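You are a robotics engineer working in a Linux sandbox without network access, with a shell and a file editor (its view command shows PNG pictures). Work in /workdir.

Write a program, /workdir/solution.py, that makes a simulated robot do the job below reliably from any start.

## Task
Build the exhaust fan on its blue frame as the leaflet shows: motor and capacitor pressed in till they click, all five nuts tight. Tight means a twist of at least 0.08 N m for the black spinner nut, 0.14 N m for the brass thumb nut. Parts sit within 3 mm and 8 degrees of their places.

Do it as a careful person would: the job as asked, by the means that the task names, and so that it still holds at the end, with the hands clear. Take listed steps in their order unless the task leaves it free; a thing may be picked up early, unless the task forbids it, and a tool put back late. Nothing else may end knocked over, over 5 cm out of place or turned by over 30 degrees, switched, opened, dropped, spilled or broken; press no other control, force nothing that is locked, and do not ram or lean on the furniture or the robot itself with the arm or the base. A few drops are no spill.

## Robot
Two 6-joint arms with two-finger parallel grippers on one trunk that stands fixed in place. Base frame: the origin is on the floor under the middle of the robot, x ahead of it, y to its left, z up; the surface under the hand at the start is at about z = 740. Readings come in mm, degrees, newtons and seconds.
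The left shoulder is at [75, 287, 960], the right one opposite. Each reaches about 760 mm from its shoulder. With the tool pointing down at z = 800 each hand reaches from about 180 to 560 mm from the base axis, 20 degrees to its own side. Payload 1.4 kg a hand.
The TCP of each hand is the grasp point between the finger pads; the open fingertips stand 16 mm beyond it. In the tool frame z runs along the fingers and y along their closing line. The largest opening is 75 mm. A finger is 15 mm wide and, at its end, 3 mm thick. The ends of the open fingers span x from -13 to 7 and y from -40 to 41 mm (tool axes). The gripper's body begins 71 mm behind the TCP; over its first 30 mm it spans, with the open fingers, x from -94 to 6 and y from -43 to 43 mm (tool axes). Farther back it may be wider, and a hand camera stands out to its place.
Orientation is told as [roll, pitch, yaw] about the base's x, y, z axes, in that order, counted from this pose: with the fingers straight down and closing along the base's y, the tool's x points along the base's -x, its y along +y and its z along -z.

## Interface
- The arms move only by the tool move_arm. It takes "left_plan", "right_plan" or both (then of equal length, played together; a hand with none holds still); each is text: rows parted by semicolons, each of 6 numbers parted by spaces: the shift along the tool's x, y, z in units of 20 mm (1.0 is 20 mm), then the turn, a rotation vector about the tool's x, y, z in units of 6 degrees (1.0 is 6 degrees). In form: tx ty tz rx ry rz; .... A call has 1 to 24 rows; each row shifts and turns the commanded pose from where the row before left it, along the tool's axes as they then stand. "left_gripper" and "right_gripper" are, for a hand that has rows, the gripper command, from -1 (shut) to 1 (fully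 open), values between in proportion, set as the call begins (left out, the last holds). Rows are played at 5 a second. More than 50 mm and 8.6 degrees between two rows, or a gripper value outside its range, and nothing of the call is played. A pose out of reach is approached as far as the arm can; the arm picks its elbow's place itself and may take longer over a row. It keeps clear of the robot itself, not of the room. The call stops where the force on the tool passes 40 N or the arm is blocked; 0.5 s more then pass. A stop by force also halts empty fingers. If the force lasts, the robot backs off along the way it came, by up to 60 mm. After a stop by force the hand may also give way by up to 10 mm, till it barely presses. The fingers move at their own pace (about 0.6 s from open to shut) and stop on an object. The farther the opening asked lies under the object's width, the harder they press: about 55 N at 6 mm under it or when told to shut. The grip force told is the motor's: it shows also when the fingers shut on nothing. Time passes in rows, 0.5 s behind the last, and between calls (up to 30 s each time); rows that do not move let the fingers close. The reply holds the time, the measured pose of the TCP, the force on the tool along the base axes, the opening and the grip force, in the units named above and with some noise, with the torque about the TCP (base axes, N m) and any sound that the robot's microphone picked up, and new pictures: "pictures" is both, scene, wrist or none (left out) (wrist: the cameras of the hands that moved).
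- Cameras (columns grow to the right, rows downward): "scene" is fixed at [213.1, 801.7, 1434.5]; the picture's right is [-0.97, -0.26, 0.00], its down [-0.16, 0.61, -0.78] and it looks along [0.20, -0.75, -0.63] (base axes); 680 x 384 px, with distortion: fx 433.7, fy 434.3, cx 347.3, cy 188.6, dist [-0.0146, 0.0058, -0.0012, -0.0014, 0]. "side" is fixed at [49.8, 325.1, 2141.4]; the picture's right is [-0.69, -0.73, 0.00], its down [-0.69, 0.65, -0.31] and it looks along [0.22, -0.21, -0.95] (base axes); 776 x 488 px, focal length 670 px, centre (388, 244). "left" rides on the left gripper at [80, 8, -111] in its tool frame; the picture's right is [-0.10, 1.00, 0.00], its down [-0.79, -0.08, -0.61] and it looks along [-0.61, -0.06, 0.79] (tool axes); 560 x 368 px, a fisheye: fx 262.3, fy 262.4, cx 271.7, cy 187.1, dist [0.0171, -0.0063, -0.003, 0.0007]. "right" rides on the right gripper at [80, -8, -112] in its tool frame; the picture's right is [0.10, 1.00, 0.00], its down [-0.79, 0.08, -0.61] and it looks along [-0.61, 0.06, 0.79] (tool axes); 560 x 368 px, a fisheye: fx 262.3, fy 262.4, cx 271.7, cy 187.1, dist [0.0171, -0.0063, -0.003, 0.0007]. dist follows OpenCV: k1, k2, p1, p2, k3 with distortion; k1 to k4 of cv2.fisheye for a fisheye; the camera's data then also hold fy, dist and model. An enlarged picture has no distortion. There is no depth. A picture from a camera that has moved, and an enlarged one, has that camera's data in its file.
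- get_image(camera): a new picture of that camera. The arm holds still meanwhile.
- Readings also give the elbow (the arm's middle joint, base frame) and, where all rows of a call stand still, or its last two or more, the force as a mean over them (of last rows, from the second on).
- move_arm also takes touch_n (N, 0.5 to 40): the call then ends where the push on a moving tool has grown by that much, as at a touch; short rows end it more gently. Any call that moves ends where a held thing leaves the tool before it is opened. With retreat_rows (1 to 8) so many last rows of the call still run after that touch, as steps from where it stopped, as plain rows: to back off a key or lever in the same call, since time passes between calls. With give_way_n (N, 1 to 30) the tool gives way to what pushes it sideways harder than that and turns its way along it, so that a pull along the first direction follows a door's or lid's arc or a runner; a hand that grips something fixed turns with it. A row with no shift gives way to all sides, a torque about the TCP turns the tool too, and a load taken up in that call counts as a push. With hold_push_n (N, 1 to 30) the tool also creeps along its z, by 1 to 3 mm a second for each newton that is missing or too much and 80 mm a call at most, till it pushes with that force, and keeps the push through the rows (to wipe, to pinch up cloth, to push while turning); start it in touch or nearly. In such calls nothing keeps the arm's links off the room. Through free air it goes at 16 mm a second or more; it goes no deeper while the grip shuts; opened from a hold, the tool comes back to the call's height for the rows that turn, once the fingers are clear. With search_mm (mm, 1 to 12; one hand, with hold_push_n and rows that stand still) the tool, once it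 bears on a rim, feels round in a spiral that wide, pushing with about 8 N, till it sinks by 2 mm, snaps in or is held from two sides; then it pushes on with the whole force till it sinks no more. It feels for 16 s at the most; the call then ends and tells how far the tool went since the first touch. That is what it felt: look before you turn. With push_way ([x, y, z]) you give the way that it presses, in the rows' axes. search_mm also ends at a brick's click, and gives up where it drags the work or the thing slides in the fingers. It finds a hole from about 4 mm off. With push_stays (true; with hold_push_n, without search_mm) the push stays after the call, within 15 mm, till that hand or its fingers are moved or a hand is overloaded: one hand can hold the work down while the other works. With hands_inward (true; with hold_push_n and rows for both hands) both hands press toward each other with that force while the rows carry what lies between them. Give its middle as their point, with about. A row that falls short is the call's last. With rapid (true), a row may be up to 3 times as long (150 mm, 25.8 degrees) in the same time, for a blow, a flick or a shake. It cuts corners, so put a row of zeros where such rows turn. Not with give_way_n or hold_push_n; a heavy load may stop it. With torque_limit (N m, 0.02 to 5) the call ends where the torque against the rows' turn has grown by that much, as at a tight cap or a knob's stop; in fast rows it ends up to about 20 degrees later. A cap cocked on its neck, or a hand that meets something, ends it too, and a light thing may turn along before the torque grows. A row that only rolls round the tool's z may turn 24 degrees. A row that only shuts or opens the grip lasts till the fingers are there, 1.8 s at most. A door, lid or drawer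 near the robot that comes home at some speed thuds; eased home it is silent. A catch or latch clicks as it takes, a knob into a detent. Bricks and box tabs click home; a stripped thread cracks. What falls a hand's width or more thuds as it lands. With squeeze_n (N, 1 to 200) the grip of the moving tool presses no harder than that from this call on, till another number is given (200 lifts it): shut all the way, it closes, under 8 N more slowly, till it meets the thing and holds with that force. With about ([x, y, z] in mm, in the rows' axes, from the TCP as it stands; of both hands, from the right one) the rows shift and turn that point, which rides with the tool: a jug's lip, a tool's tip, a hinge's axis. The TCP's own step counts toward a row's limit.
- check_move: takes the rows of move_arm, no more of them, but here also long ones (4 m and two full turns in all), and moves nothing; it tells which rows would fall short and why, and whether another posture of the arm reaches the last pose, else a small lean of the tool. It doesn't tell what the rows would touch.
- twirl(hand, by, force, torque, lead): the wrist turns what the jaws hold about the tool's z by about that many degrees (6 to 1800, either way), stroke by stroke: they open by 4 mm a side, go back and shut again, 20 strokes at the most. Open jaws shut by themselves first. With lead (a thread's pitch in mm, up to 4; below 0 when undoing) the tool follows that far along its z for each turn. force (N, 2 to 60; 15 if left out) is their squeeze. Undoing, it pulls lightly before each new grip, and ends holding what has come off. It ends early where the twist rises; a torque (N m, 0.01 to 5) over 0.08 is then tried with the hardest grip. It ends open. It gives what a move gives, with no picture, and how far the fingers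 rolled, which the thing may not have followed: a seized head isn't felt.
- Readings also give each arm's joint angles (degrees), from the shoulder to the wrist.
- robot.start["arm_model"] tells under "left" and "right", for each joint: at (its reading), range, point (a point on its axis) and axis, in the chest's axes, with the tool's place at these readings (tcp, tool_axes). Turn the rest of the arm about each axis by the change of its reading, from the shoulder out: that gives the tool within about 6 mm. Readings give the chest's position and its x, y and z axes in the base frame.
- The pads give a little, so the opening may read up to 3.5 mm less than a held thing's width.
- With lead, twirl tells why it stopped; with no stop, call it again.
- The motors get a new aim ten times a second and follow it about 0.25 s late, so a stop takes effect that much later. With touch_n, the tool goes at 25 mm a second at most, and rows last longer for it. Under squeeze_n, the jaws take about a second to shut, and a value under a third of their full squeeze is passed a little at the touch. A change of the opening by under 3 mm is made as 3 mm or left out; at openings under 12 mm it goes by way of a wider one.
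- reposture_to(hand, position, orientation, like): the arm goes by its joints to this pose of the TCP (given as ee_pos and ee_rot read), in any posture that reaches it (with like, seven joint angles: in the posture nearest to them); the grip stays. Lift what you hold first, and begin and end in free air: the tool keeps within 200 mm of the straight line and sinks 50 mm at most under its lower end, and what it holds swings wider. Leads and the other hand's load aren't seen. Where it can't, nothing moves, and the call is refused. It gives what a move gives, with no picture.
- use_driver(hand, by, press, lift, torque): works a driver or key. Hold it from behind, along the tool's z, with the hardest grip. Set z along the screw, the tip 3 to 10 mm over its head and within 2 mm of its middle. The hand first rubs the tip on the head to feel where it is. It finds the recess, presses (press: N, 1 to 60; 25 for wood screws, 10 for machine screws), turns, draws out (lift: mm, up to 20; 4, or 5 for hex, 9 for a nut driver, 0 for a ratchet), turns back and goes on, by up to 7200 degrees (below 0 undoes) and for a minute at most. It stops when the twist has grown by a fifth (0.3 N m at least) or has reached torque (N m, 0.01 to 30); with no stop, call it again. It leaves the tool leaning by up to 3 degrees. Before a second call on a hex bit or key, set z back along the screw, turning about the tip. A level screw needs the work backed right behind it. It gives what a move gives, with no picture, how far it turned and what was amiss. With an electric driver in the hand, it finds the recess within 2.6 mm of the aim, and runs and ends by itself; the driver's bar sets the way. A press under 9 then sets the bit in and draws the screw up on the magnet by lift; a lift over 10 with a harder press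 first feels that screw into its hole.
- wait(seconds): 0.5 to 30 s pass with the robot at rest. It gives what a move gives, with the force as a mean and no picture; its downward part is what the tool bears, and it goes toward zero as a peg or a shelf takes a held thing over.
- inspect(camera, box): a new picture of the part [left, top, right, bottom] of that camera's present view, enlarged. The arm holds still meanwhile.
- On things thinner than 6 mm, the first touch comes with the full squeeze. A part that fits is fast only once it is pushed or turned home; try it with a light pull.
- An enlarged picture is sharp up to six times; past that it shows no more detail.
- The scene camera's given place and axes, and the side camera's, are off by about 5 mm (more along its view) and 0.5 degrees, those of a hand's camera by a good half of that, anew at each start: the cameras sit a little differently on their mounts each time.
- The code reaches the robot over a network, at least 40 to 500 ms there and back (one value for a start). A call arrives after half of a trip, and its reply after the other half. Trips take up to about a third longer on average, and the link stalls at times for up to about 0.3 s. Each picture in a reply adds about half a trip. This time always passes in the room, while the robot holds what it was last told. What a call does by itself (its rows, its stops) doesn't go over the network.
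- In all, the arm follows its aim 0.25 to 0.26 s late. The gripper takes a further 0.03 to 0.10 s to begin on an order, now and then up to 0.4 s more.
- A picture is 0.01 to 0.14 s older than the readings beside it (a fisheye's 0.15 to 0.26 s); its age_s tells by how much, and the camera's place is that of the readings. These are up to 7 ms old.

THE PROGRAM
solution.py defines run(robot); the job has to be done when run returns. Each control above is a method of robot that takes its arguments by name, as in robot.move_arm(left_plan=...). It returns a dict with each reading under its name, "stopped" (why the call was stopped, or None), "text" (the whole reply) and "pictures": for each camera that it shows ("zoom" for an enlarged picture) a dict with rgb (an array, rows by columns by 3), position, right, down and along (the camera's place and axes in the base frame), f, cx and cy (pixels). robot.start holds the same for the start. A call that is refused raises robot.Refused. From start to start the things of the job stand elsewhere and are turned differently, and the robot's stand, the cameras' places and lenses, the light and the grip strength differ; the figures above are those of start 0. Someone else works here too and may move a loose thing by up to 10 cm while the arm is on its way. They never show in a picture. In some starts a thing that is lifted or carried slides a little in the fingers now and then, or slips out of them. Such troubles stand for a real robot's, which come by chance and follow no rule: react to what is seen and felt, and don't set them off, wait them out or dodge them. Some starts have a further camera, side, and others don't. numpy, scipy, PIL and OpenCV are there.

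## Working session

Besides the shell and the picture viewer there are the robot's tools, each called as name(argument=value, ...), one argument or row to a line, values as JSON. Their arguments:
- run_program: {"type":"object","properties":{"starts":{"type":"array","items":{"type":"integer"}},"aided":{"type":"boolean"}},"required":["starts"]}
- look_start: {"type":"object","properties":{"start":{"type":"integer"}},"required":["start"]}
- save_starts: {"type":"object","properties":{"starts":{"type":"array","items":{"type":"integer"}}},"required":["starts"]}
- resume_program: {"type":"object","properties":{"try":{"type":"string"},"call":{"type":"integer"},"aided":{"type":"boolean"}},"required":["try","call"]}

Start 0 reads:
clock: 0.0
left_ee_pos: [261.6, 85.6, 1019.0]
left_ee_rot: [-0.1, -0.5, -0.5]
left_ft_force: [-0.3, 0.5, 0.1]
left_wrist_torque: [0.03, -0.02, -0.05]
left_width: 74.9
left_grasp_force: 0.0
left_joint angles: [41.3, 12.1, 0.0, 82.2, 85.2, 90.2, 40.9]
left_elbow: [116.0, 249.9, 1217.9]
right_ee_pos: [293.2, -160.8, 1024.4]
right_ee_rot: [0.5, -0.2, 0.6]
right_ft_force: [-1.6, -0.3, -1.2]
right_wrist_torque: [0.01, -0.02, -0.01]
right_width: 74.9
right_grasp_force: 0.1
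right_joint angles: [26.5, 8.7, 0.0, 85.0, 85.8, 89.6, 26.0]
right_elbow: [114.0, -272.9, 1220.9]
chest position: [-0.1, 0.0, 960.0]
chest axes: [[1.0, 0.0004, 0.0], [-0.0004, 1.0, 0.0], [0.0, 0.0, 1.0]]
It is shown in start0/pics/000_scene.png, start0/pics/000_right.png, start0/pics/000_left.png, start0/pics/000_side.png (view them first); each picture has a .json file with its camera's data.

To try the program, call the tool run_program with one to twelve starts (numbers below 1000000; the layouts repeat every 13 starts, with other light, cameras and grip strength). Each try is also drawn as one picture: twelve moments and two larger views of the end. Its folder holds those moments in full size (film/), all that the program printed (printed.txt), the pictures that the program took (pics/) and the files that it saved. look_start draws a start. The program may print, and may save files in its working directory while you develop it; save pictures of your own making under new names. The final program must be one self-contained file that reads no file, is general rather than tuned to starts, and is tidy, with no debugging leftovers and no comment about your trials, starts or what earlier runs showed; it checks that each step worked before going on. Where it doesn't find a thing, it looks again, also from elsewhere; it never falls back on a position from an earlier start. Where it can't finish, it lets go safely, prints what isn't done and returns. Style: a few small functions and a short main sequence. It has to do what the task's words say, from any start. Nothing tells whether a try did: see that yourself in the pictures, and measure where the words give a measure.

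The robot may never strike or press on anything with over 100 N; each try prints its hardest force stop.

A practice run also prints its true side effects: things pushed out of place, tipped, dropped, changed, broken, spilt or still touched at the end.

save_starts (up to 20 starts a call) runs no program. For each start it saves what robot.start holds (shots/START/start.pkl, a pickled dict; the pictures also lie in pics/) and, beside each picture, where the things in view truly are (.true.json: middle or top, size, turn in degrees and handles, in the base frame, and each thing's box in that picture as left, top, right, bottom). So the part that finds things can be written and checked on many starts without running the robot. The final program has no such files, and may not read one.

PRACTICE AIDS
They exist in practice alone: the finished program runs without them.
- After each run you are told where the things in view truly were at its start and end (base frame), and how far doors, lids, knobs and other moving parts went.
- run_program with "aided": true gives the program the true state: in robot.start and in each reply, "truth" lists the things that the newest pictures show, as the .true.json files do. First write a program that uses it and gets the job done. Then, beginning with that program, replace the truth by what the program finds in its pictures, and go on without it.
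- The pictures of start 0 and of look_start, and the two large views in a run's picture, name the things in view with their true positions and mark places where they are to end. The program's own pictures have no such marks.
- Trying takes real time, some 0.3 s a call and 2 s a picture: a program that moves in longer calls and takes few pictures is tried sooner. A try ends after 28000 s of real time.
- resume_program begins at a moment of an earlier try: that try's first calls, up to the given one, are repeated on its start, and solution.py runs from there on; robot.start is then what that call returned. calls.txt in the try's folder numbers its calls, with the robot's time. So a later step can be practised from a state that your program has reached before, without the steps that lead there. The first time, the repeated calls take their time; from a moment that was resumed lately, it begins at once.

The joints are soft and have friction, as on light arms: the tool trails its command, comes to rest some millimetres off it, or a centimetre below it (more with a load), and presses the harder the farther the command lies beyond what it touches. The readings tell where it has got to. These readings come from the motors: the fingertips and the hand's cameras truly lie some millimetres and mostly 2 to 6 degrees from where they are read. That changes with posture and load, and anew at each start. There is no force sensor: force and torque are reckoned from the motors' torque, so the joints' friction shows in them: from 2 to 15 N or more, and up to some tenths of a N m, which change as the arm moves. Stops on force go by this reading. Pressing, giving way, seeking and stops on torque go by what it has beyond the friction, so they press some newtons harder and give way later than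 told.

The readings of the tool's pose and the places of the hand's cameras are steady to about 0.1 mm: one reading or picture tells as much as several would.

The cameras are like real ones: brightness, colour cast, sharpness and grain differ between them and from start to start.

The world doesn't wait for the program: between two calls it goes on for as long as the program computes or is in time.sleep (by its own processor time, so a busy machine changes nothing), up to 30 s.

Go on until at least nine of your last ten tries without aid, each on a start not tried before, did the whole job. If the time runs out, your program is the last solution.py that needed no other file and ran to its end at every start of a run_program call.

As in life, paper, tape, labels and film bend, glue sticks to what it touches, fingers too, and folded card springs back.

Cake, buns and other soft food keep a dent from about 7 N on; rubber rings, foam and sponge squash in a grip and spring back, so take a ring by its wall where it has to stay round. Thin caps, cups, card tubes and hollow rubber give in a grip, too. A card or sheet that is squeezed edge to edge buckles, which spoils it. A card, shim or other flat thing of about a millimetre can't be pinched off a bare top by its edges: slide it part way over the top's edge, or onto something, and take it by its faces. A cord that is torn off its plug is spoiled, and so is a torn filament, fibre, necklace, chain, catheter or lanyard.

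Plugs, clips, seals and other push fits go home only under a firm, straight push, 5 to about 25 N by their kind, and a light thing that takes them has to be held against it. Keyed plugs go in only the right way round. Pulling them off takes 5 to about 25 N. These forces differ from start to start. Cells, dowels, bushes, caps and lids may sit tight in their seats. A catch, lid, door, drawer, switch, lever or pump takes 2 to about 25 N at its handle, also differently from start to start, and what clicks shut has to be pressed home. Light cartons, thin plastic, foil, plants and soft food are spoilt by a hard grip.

```bash
cd /workdir; ls -laR . | head -60; for f in start0/pics/*.json; do echo $f; cat $f; echo; done; nproc; free -g; python3 -c "import cv2, scipy, numpy; print(cv2.__version__, scipy.__version__, numpy.__version__)"
```

```text
.:
total 16
drwxr-xr-x  4 agent agent 4096 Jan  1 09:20 .
drwxr-xr-x 22 root  root  4096 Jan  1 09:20 ..
drwxr-xr-x  2 agent agent 4096 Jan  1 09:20 pics
drwxr-xr-x  3 agent agent 4096 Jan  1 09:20 start0

./pics:
total 8
drwxr-xr-x 2 agent agent 4096 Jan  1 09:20 .
drwxr-xr-x 4 agent agent 4096 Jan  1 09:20 ..

./start0:
total 12
drwxr-xr-x 3 agent agent 4096 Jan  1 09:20 .
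drwxr-xr-x 4 agent agent 4096 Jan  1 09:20 ..
drwxr-xr-x 2 agent agent 4096 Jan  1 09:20 pics

./start0/pics:
total 1560
drwxr-xr-x 2 agent agent   4096 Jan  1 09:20 .
drwxr-xr-x 3 agent agent   4096 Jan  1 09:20 ..
-rw-r--r-- 1 agent agent    272 Jan  1  1970 000_left.json
-rw-r--r-- 1 agent agent 315420 Jan  1  1970 000_left.png
-rw-r--r-- 1 agent agent    272 Jan  1  1970 000_right.json
-rw-r--r-- 1 agent agent 323268 Jan  1  1970 000_right.png
-rw-r--r-- 1 agent agent    276 Jan  1  1970 000_scene.json
-rw-r--r-- 1 agent agent 337539 Jan  1  1970 000_scene.png
-rw-r--r-- 1 agent agent    195 Jan  1  1970 000_side.json
-rw-r--r-- 1 agent agent 587456 Jan  1  1970 000_side.png
start0/pics/000_left.json
{"position": [181.9, 94.2, 1129.4], "right": [0.1048, 0.9945, -0.0007], "down": [0.7808, -0.0819, 0.6193], "along": [0.6159, -0.0654, -0.7851], "f": 262.3, "cx": 271.7, "cy": 187.1, "fy": 262.4, "dist": [0.0171, -0.0063, -0.003, 0.0007], "model": "fisheye", "age_s": 0.18}
start0/pics/000_right.json
{"position": [212.3, -170.2, 1135.8], "right": [-0.1082, 0.9941, 0.0102], "down": [0.7845, 0.079, 0.6151], "along": [0.6106, 0.0746, -0.7884], "f": 262.3, "cx": 271.7, "cy": 187.1, "fy": 262.4, "dist": [0.0171, -0.0063, -0.003, 0.0007], "model": "fisheye", "age_s": 0.224}
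start0/pics/000_scene.json
{"position": [213.1, 801.7, 1434.5], "right": [-0.9652, -0.2614, 0.0], "down": [-0.1644, 0.6072, -0.7774], "along": [0.2032, -0.7503, -0.629], "f": 433.7, "cx": 347.3, "cy": 188.6, "fy": 434.3, "dist": [-0.0146, 0.0058, -0.0012, -0.0014, 0], "model": "radial", "age_s": 0.077}
start0/pics/000_side.json
{"position": [49.8, 325.1, 2141.4], "right": [-0.686, -0.7276, 0.0], "down": [-0.6928, 0.6532, -0.3057], "along": [0.2224, -0.2097, -0.9521], "f": 670.4, "cx": 388.0, "cy": 244.0, "age_s": 0.057}
2
               total        used        free      shared  buff/cache   available
Mem:               3           0           3           0           0           3
Swap:              0           0           0
4.12.0 1.16.1 2.3.5
```

View /workdir/start0/pics/000_scene.png

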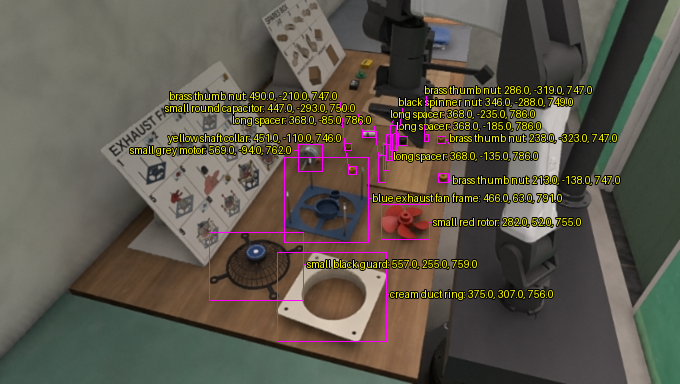

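View /workdir/start0/pics/000_right.png

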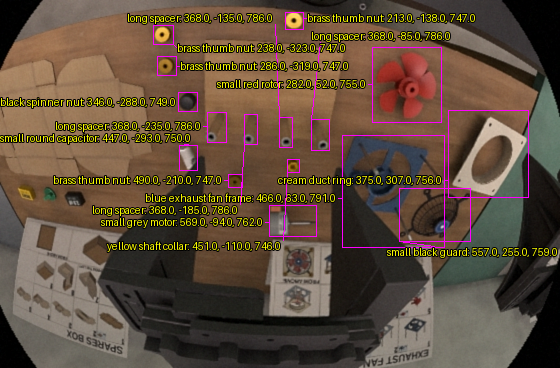

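View /workdir/start0/pics/000_left.png

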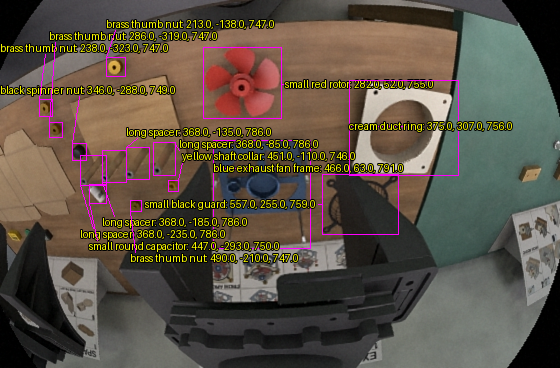

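View /workdir/start0/pics/000_side.png

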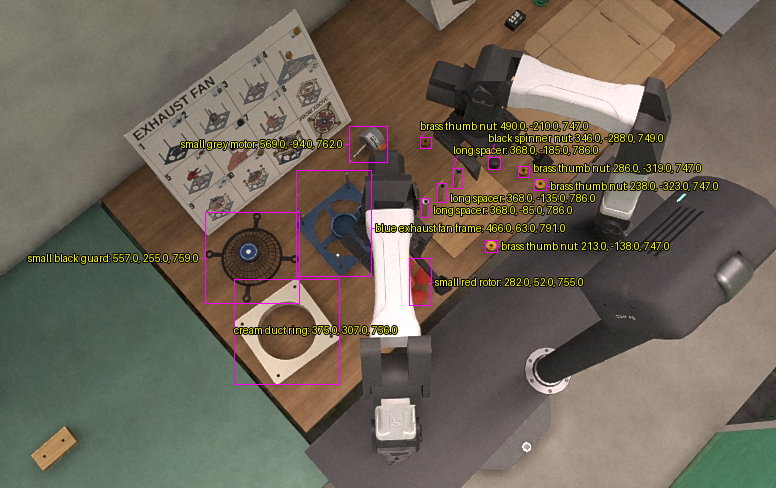

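save_starts(
  starts=[0,1,2,3,4,5,6,7,8,9,10,11,12],
)

```text
shots/0: start.pkl, pics/000_scene.true.json, pics/000_right.true.json, pics/000_left.true.json, pics/000_side.true.json
shots/1: start.pkl, pics/000_scene.true.json, pics/000_right.true.json, pics/000_left.true.json, pics/000_side.true.json
shots/2: start.pkl, pics/000_scene.true.json, pics/000_right.true.json, pics/000_left.true.json, pics/000_side.true.json
shots/3: start.pkl, pics/000_scene.true.json, pics/000_right.true.json, pics/000_left.true.json, pics/000_side.true.json
shots/4: start.pkl, pics/000_scene.true.json, pics/000_right.true.json, pics/000_left.true.json, pics/000_side.true.json
shots/5: start.pkl, pics/000_scene.true.json, pics/000_right.true.json, pics/000_left.true.json, pics/000_side.true.json
shots/6: start.pkl, pics/000_scene.true.json, pics/000_right.true.json, pics/000_left.true.json, pics/000_side.true.json
shots/7: start.pkl, pics/000_scene.true.json, pics/000_right.true.json, pics/000_left.true.json, pics/000_side.true.json
shots/8: start.pkl, pics/000_scene.true.json, pics/000_right.true.json, pics/000_left.true.json, pics/000_side.true.json
shots/9: start.pkl, pics/000_scene.true.json, pics/000_right.true.json, pics/000_left.true.json, pics/000_side.true.json
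shots/10: start.pkl, pics/000_scene.true.json, pics/000_right.true.json, pics/000_left.true.json, pics/000_side.true.json
shots/11: start.pkl, pics/000_scene.true.json, pics/000_right.true.json, pics/000_left.true.json, pics/000_side.true.json
shots/12: start.pkl, pics/000_scene.true.json, pics/000_right.true.json, pics/000_left.true.json, pics/000_side.true.json
```

```bash
cd /workdir; cat > solution.py <<'EOF'
import pickle
def run(robot):
    s = robot.start
    for k,v in s.items():
        if k != 'pictures': print(k, v)
    print([a for a in dir(robot) if not a.startswith('_')])
    r = robot.inspect(camera='side', box=[120,5,360,240])
    print(r['text'])
    r = robot.inspect(camera='side', box=[120,90,240,240])
    r = robot.inspect(camera='side', box=[180,50,300,200])
    r = robot.inspect(camera='side', box=[240,5,360,155])
    r = robot.inspect(camera='scene', box=[100,60,310,270])
    r = robot.inspect(camera='scene', box=[270,130,400,250])
    print({k:(v if k!='rgb' else v.shape) for k,v in r['pictures']['zoom'].items()})
    r = robot.inspect(camera='scene', box=[200,220,400,345])
    r = robot.inspect(camera='scene', box=[330,110,460,240])
EOF
```

```text
(no output)
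```

run_program(
  starts=[0],
  aided=true,
)

```text
start 0: the program ran to its end; ended at 1 s after 8 calls; force stops 0; side effects: none; picture: runs/002_start0/film.png
truly, at the start (base frame, mm): blue exhaust fan frame middle [466.0, 63.0, 791.0], turned -93.0 degrees; yellow shaft collar middle [451.0, -110.0, 746.0], turned -125.0 degrees; small red rotor middle [282.0, 52.0, 755.0], turned -121.0 degrees; cream duct ring middle [375.0, 307.0, 756.0], turned -96.0 degrees; small black guard middle [557.0, 255.0, 759.0], turned 178.0 degrees; long spacer middle [368.0, -85.0, 786.0], turned 90.0 degrees; long spacer middle [368.0, -135.0, 786.0], turned 90.0 degrees; long spacer middle [368.0, -185.0, 786.0], turned 90.0 degrees; long spacer middle [368.0, -235.0, 786.0], turned 90.0 degrees; small grey motor middle [569.0, -94.0, 762.0], turned -175.0 degrees; small round capacitor middle [447.0, -293.0, 750.0], turned -71.0 degrees; black spinner nut middle [346.0, -288.0, 749.0], turned -7.0 degrees; brass thumb nut middle [238.0, -323.0, 747.0], turned 77.0 degrees; brass thumb nut middle [490.0, -210.0, 747.0], turned 107.0 degrees; brass thumb nut middle [286.0, -319.0, 747.0], turned -39.0 degrees; brass thumb nut middle [213.0, -138.0, 747.0], turned -171.0 degrees
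truly, at the end (base frame, mm): blue exhaust fan frame middle [466.0, 63.0, 791.0], turned -93.0 degrees; yellow shaft collar middle [451.0, -110.0, 746.0], turned -125.0 degrees; small red rotor middle [282.0, 52.0, 755.0], turned -121.0 degrees; cream duct ring middle [375.0, 307.0, 756.0], turned -96.0 degrees; small black guard middle [557.0, 255.0, 759.0], turned 178.0 degrees; long spacer middle [368.0, -85.0, 786.0], turned 90.0 degrees; long spacer middle [368.0, -135.0, 786.0], turned 90.0 degrees; long spacer middle [368.0, -185.0, 786.0], turned 90.0 degrees; long spacer middle [368.0, -235.0, 786.0], turned 90.0 degrees; small grey motor middle [569.0, -94.0, 762.0], turned -175.0 degrees; small round capacitor middle [447.0, -293.0, 750.0], turned -71.0 degrees; black spinner nut middle [346.0, -288.0, 749.0], turned -7.0 degrees; brass thumb nut middle [238.0, -323.0, 747.0], turned 77.0 degrees; brass thumb nut middle [490.0, -210.0, 747.0], turned 107.0 degrees; brass thumb nut middle [286.0, -319.0, 747.0], turned -39.0 degrees; brass thumb nut middle [213.0, -138.0, 747.0], turned -171.0 degrees
tilt': 90, 'foot_top_z': [740.0, 760.0]}, {'name': 'black spinner nut', 'centre': [346.0, -288.0, 749.0], 'size': [26.0, 26.0, 18.0], 'yaw': -7.0, 'tilt': 0, 'foot_top_z': [740.0, 758.0]}, {'name': 'brass thumb nut', 'centre': [238.0, -323.0, 747.0], 'size': [22.0, 22.0, 15.0], 'yaw': 77.0, 'tilt': 0, 'foot_top_z': [740.0, 755.0]}, {'name': 'brass thumb nut', 'centre': [490.0, -210.0, 747.0], 'size': [22.0, 22.0, 15.0], 'yaw': 107.0, 'tilt': 0, 'foot_top_z': [740.0, 755.0]}, {'name': 'brass thumb nut', 'centre': [286.0, -319.0, 747.0], 'size': [22.0, 22.0, 15.0], 'yaw': -39.0, 'tilt': 0, 'foot_top_z': [740.0, 755.0]}, {'name': 'brass thumb nut', 'centre': [213.0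, -138.0, 747.0], 'size': [22.0, 22.0, 15.0], 'yaw': -171.0, 'tilt': 0, 'foot_top_z': [740.0, 755.0]}]
arm_model {'left': {'at': [41.34, 12.08, 0.0, 82.21, 85.2, 90.24, 40.86], 'range': [[-148.0, 173.0], [-88.0, 118.0], [0.0, 0.0], [2.0, 175.0], [-88.0, 88.0], [2.0, 178.0], [-118.0, 118.0]], 'point': [[60.0, 300.0, -40.9], [75.0, 286.8, 0.0], [75.0, 286.8, 0.0], [116.5, 250.3, 258.2], [303.3, 85.9, 299.7], [333.4, 59.4, 226.0], [304.1, 85.4, 190.4]], 'axis': [[0.0, 0.0, -1.0], [0.6606, 0.7508, 0.0], [0.0, 0.0, 0.0], [0.6606, 0.7508, 0.0], [0.6606, 0.7508, 0.0], [0.7507, -0.6605, 0.0089], [-0.0095, 0.0027, 1.0]], 'slides': [False, False, False, False, False, False, False], 'tcp': [261.3, 85.4, 59.0], 'tool_axes': [[-0.9999, 0.0085, -0.0095], [0.0085, 1.0, -0.0026], [0.0095, -0.0027, -1.0]]}, 'right': {'at': [26.52, 8.73, 0.0, 85.03, 85.83, 89.6, 25.99], 'range': [[-148.0, 173.0], [-88.0, 118.0], [0.0, 0.0], [2.0, 175.0], [-88.0, 88.0], [2.0, 178.0], [-118.0, 118.0]], 'point': [[60.0, -300.0, -40.9], [77.9, -291.0, 0.0], [77.9, -291.0, 0.0], [113.7, -273.2, 260.9], [336.0, -162.2, 304.8], [371.8, -144.4, 231.1], [336.6, -161.7, 195.5]], 'axis': [[0.0, 0.0, 1.0], [-0.4465, 0.8948, 0.0], [0.0, 0.0, 0.0], [-0.4465, 0.8948, 0.0], [-0.4465, 0.8948, 0.0], [-0.8948, -0.4465, -0.0072], [0.0034, 0.0095, -1.0]], 'slides': [False, False, False, False, False, False, False], 'tcp': [293.0, -160.9, 64.3], 'tool_axes': [[-1.0, -0.0093, -0.0034], [-0.0094, 0.9999, 0.0094], [0.0034, 0.0095, -1.0]]}}
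['Refused', 'start']
2.08 times; it has an f, cx and cy of its own
{'position': array([ 213.1,  801.7, 1434.5]), 'right': array([-0.9652, -0.2614,  0.    ]), 'down': array([-0.1644,  0.6072, -0.7774]), 'along': array([ 0.2032, -0.7503, -0.629 ]), 'f': 1392.1, 'cx': 379.2, 'cy': 187.7, 'age_s': 0.086, 'rgb': (385, 680, 3)}
```

```bash
cd /workdir; ls -R runs | head -60; cat runs/002_start0/printed.txt | cut -c1-3000; cat runs/002_start0/calls.txt; cat shots/0/pics/000_scene.true.json
```

```text
runs:
002_start0

runs/002_start0:
calls.txt
film
film.png
pics
printed.txt
solution.py

runs/002_start0/film:
00_0s.png
01_0s.png
02_0s.png
03_0s.png
04_0s.png
05_0s.png
06_1s.png
07_1s.png
08_1s.png
09_1s.png
10_1s.png
11_1s.png

runs/002_start0/pics:
000_left.json
000_left.png
000_right.json
000_right.png
000_scene.json
000_scene.png
000_side.json
000_side.png
001_zoom.json
001_zoom.png
002_zoom.json
002_zoom.png
003_zoom.json
003_zoom.png
004_zoom.json
004_zoom.png
005_zoom.json
005_zoom.png
006_zoom.json
006_zoom.png
007_zoom.json
007_zoom.png
008_zoom.json
008_zoom.png
stopped None
text clock: 0.0
left_ee_pos: [261.6, 85.6, 1019.0]
left_ee_rot: [-0.1, -0.5, -0.5]
left_ft_force: [-0.3, 0.5, 0.1]
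left_wrist_torque: [0.03, -0.02, -0.05]
left_width: 74.9
left_grasp_force: 0.0
left_joint angles: [41.3, 12.1, 0.0, 82.2, 85.2, 90.2, 40.9]
left_elbow: [116.0, 249.9, 1217.9]
right_ee_pos: [293.2, -160.8, 1024.4]
right_ee_rot: [0.5, -0.2, 0.6]
right_ft_force: [-1.6, -0.3, -1.2]
right_wrist_torque: [0.01, -0.02, -0.01]
right_width: 74.9
right_grasp_force: 0.1
right_joint angles: [26.5, 8.7, 0.0, 85.0, 85.8, 89.6, 26.0]
right_elbow: [114.0, -272.9, 1220.9]
chest position: [-0.1, 0.0, 960.0]
chest axes: [[1.0, 0.0004, 0.0], [-0.0004, 1.0, 0.0], [0.0, 0.0, 1.0]]
clock 0.0
left_ee_pos [261.6, 85.6, 1019.0]
left_ee_rot [-0.1, -0.5, -0.5]
left_ft_force [-0.3, 0.5, 0.1]
left_wrist_torque [0.03, -0.02, -0.05]
left_width 74.9
left_grasp_force 0.0
left_joint angles [41.3, 12.1, 0.0, 82.2, 85.2, 90.2, 40.9]
left_elbow [116.0, 249.9, 1217.9]
right_ee_pos [293.2, -160.8, 1024.4]
right_ee_rot [0.5, -0.2, 0.6]
right_ft_force [-1.6, -0.3, -1.2]
right_wrist_torque [0.01, -0.02, -0.01]
right_width 74.9
right_grasp_force 0.1
right_joint angles [26.5, 8.7, 0.0, 85.0, 85.8, 89.6, 26.0]
right_elbow [114.0, -272.9, 1220.9]
chest position [-0.1, 0.0, 960.0]
chest axes [[1.0, 0.0004, 0.0], [-0.0004, 1.0, 0.0], [0.0, 0.0, 1.0]]
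truth [{'name': 'blue exhaust fan frame', 'centre': [466.0, 63.0, 791.0], 'size': [160.0, 160.0, 101.0], 'yaw': -93.0, 'tilt': 0, 'foot_top_z': [740.0, 841.0]}, {'name': 'yellow shaft collar', 'centre': [451.0, -110.0, 746.0], 'size': [17.0, 17.0, 12.0], 'yaw': -125.0, 'tilt': 0, 'foot_top_z': [740.0, 752.0]}, {'name': 'small red rotor', 'centre': [282.0, 52.0, 755.0], 'size': [109.0, 109.0, 30.0], 'yaw': -121.0, 'tilt': 0, 'foot_top_z': [740.0, 770.0]}, {'name': 'cream duct ring', 'centre': [375.0, 307.0, 756.0], 'size': [160.0, 160.0, 33.0], 'yaw': -96.0, 'tilt': 0, 'foot_top_z': [740.0, 773.0]}, {'name': 'small black guard', 'centre': [557.0, 255.0, 759.0], 'size': [150.0, 150.0, 39.0], 'yaw': 178.0, 'tilt': 0, 'foot_top_z': [740.0, 779.0]}, {'name': 'long spacer', 'centre': [368.0, -85.0, 786.0], 'size': [13.0, 13.0, 76.0], 'yaw': 90.0, 'tilt': 0, 'foot_top_z': [748.0, 824.0]}, {'name': 'long spacer', 'centre': [368.0, -135.0, 786.0], 'size': [13.0, 13.0, 76.0], 'yaw': 90.0, 'tilt': 0, 'foot_top_z': [748.0, 824.0]}, {'name': 'long spacer', 'centre': [368.0, -185.0, 786.0], 'size': [13.0, 13.0, 76.0], 'yaw': 90.0, 'tilt': 0, 'foot_top_z': [748.0, 824.0]}, {'name': 'long spacer', 'centre': [368.0, -235.0, 786.0], 'size': [13.0, 13.0, 76.0], 'yaw': 90.0, 'tilt': 0, 'foot_top_z': [748.0, 824.0]}, {'name': 'small grey motor', 'centre': [569.0, -94.0, 762.0], 'size': [50.0, 60.0, 92.0], 'yaw': -175.0, 'tilt': 90, 'foot_top_z': [724.0, 799.0]}, {'name': 'small round capacitor', 'centre': [447.0, -293.0, 750.0], 'size': [20.0, 20.0, 40.0], 'yaw': -71.0, 'tilt': 90, 'foot_top_z': [740.0, 760.0]}, {'name': 'black spinner nut', 'centre': [346.0, -288.0, 749.0], 'size': [26.0, 26.0, 18.0], 'yaw': -7.0, 'tilt': 0, 'foot_top_z': [740.0, 758.0]}, {'name': 'brass thumb nut', 'centre':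 [238.0, -323.0, 747.0], 'size': [22.0, 22.0, 15.0], 'yaw': 77.0, 'tilt': 0, 'foot_top_z': [740.0, 755.0]}, {'name': 'brass thumb nut', 'centre': [490.0, -210.0, 747.0], 'size': [22.0, 22.0, 15.0], 'yaw': 107.0, 'tilt': 0, 'foot_top_z': [740.0, 755.0]}, {'name': 'brass thumb nut', 'centre': [286.0, -319.0, 747.0], 'size': [22.0, 22.0, 15.0], 'yaw': -39.0, 'tilt': 0, 'foot_top_z': [740.0, 755.0]}, {'name': 'brass thumb nut', 'centre': [213.0, -138.0, 747.0], 'size': [22.0, 22.0, 15.0], 'yaw': -171.0, 'tilt': 0, 'foot_top_z': [740.0, 755.0]}]
arm_model {'left': {'at': [41.34, 12.08, 0.0, 82.21, 85.2, 90.24, 40.86], 'range': [[-148.0, 173.0], [-88.0, 118.0], [0.0, 0.0], [2.0, 175.0], [-88.0, 88.0], [2.0, 178.0], [-118.0, 118.0]], 'point': [[60.0, 300.0, -40.9], [75.0, 286.8, 0.0], [75.0, 286.8, 0.0], [116.5, 250.3, 258.2], [303.3, 85.9, 299.7], [333.4, 59.4, 226.0], [304.1, 85.4, 190.4]], 'axis': [[0.0, 0.0, -1.0], [0.6606, 0.7508, 0.0], [0.0, 0.0, 0.0], [0.6606, 0.7508, 0.0], [0.6606, 0.7508, 0.0], [0.7507, -0.6605, 0.0089], [-0.0095, 0.0027, 1.0]], 'slides': [False, False, False, False, False, False, False], 'tcp': [261.3, 85.4, 59.0], 'tool_axes': [[-0.9999, 0.0085, -0.0095], [0.0085, 1.0, -0.0026], [0.0095, -0.0027, -1.0]]}, 'right': {'at': [26.52, 8.73, 0.0, 85.03, 85.83, 89.6, 25.99], 'range': [[-148.0, 173.0], [-88.0, 118.0], [0.0, 0.0], [2.0, 175.0], [-88.0, 88.0], [2.0, 178.0], [-118.0, 118.0]], 'point': [[60.0, -300.0, -40.9], [77.9, -291.0, 0.0], [77.9, -291.0, 0.0], [113.7, -273.2, 260.9], [336.0, -162.2, 304.8], [371.8, -144.4, 231.1], [336.6, -161.7, 195.5]], 'axis': [[0.0, 0.0, 1.0], [-0.4465, 0.8948, 0.0], [0.0, 0.0, 0.0], [-0.4465, 0.8948, 0.0], [-0.4465, 0.8948, 0.0], [-0.8948, -0.4465, -0.0072], [0.0034, 0.0095, -1.0]], 'slides': [False, False, False, False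, False, False, False], 'tcp': [293.0, -160.9, 64.3], 'tool_axes': [[-1.0, -0.0093, -0.0034], [-0.0094, 0.9999, 0.0094], [0.0034, 0.0095, -1.0]]}}
['Refused', 'start']
2.08 times; it has an f, cx and cy of its own
{'position': array([ 213.1,  801.7, 1434.5]), 'right': array([-0.9652, -0.2614,  0.    ]), 'down': array([-0.1644,  0.6072, -0.7774]), 'along': array([ 0.2032, -0.7503, -0.629 ]), 'f': 1392.1, 'cx': 379.2, 'cy': 187.7, 'age_s': 0.086, 'rgb': (385, 680, 3)}
1 0.1 s inspect
2 0.2 s inspect
3 0.3 s inspect
4 0.5 s inspect
5 0.6 s inspect
6 0.7 s inspect
7 0.9 s inspect
8 1.0 s inspect
{"time_s": 0.0, "things": [{"name": "blue exhaust fan frame", "centre": [466.0, 63.0, 791.0], "size": [160.0, 160.0, 101.0], "yaw": -93.0, "tilt": 0, "foot_top_z": [740.0, 841.0], "box": [284, 157, 368, 242]}, {"name": "yellow shaft collar", "centre": [451.0, -110.0, 746.0], "size": [17.0, 17.0, 12.0], "yaw": -125.0, "tilt": 0, "foot_top_z": [740.0, 752.0], "box": [348, 166, 356, 174]}, {"name": "small red rotor", "centre": [282.0, 52.0, 755.0], "size": [109.0, 109.0, 30.0], "yaw": -121.0, "tilt": 0, "foot_top_z": [740.0, 770.0], "box": [381, 204, 429, 239]}, {"name": "cream duct ring", "centre": [375.0, 307.0, 756.0], "size": [160.0, 160.0, 33.0], "yaw": -96.0, "tilt": 0, "foot_top_z": [740.0, 773.0], "box": [277, 252, 386, 341]}, {"name": "small black guard", "centre": [557.0, 255.0, 759.0], "size": [150.0, 150.0, 39.0], "yaw": 178.0, "tilt": 0, "foot_top_z": [740.0, 779.0], "box": [209, 232, 303, 300]}, {"name": "long spacer", "centre": [368.0, -85.0, 786.0], "size": [13.0, 13.0, 76.0], "yaw": 90.0, "tilt": 0, "foot_top_z": [748.0, 824.0], "box": [378, 155, 385, 182]}, {"name": "long spacer", "centre": [368.0, -135.0, 786.0], "size": [13.0, 13.0, 76.0], "yaw": 90.0, "tilt": 0, "foot_top_z":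 [748.0, 824.0], "box": [383, 144, 389, 170]}, {"name": "long spacer", "centre": [368.0, -185.0, 786.0], "size": [13.0, 13.0, 76.0], "yaw": 90.0, "tilt": 0, "foot_top_z": [748.0, 824.0], "box": [386, 134, 392, 160]}, {"name": "long spacer", "centre": [368.0, -235.0, 786.0], "size": [13.0, 13.0, 76.0], "yaw": 90.0, "tilt": 0, "foot_top_z": [748.0, 824.0], "box": [390, 125, 396, 150]}, {"name": "small grey motor", "centre": [569.0, -94.0, 762.0], "size": [50.0, 60.0, 92.0], "yaw": -175.0, "tilt": 90, "foot_top_z": [724.0, 799.0], "box": [298, 144, 322, 171]}, {"name": "small round capacitor", "centre": [447.0, -293.0, 750.0], "size": [20.0, 20.0, 40.0], "yaw": -71.0, "tilt": 90, "foot_top_z": [740.0, 760.0], "box": [362, 131, 376, 137]}, {"name": "black spinner nut", "centre": [346.0, -288.0, 749.0], "size": [26.0, 26.0, 18.0], "yaw": -7.0, "tilt": 0, "foot_top_z": [740.0, 758.0], "box": [398, 136, 407, 145]}, {"name": "brass thumb nut", "centre": [238.0, -323.0, 747.0], "size": [22.0, 22.0, 15.0], "yaw": 77.0, "tilt": 0, "foot_top_z": [740.0, 755.0], "box": [437, 136, 445, 143]}, {"name": "brass thumb nut", "centre": [490.0, -210.0, 747.0], "size": [22.0, 22.0, 15.0], "yaw": 107.0, "tilt": 0, "foot_top_z": [740.0, 755.0], "box": [344, 143, 351, 150]}, {"name": "brass thumb nut", "centre": [286.0, -319.0, 747.0], "size": [22.0, 22.0, 15.0], "yaw": -39.0, "tilt": 0, "foot_top_z": [740.0, 755.0], "box": [424, 134, 428, 141]}, {"name": "brass thumb nut", "centre": [213.0, -138.0, 747.0], "size": [22.0, 22.0, 15.0], "yaw": -171.0, "tilt": 0, "foot_top_z": [740.0, 755.0], "box": [438, 173, 448, 182]}]}
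```

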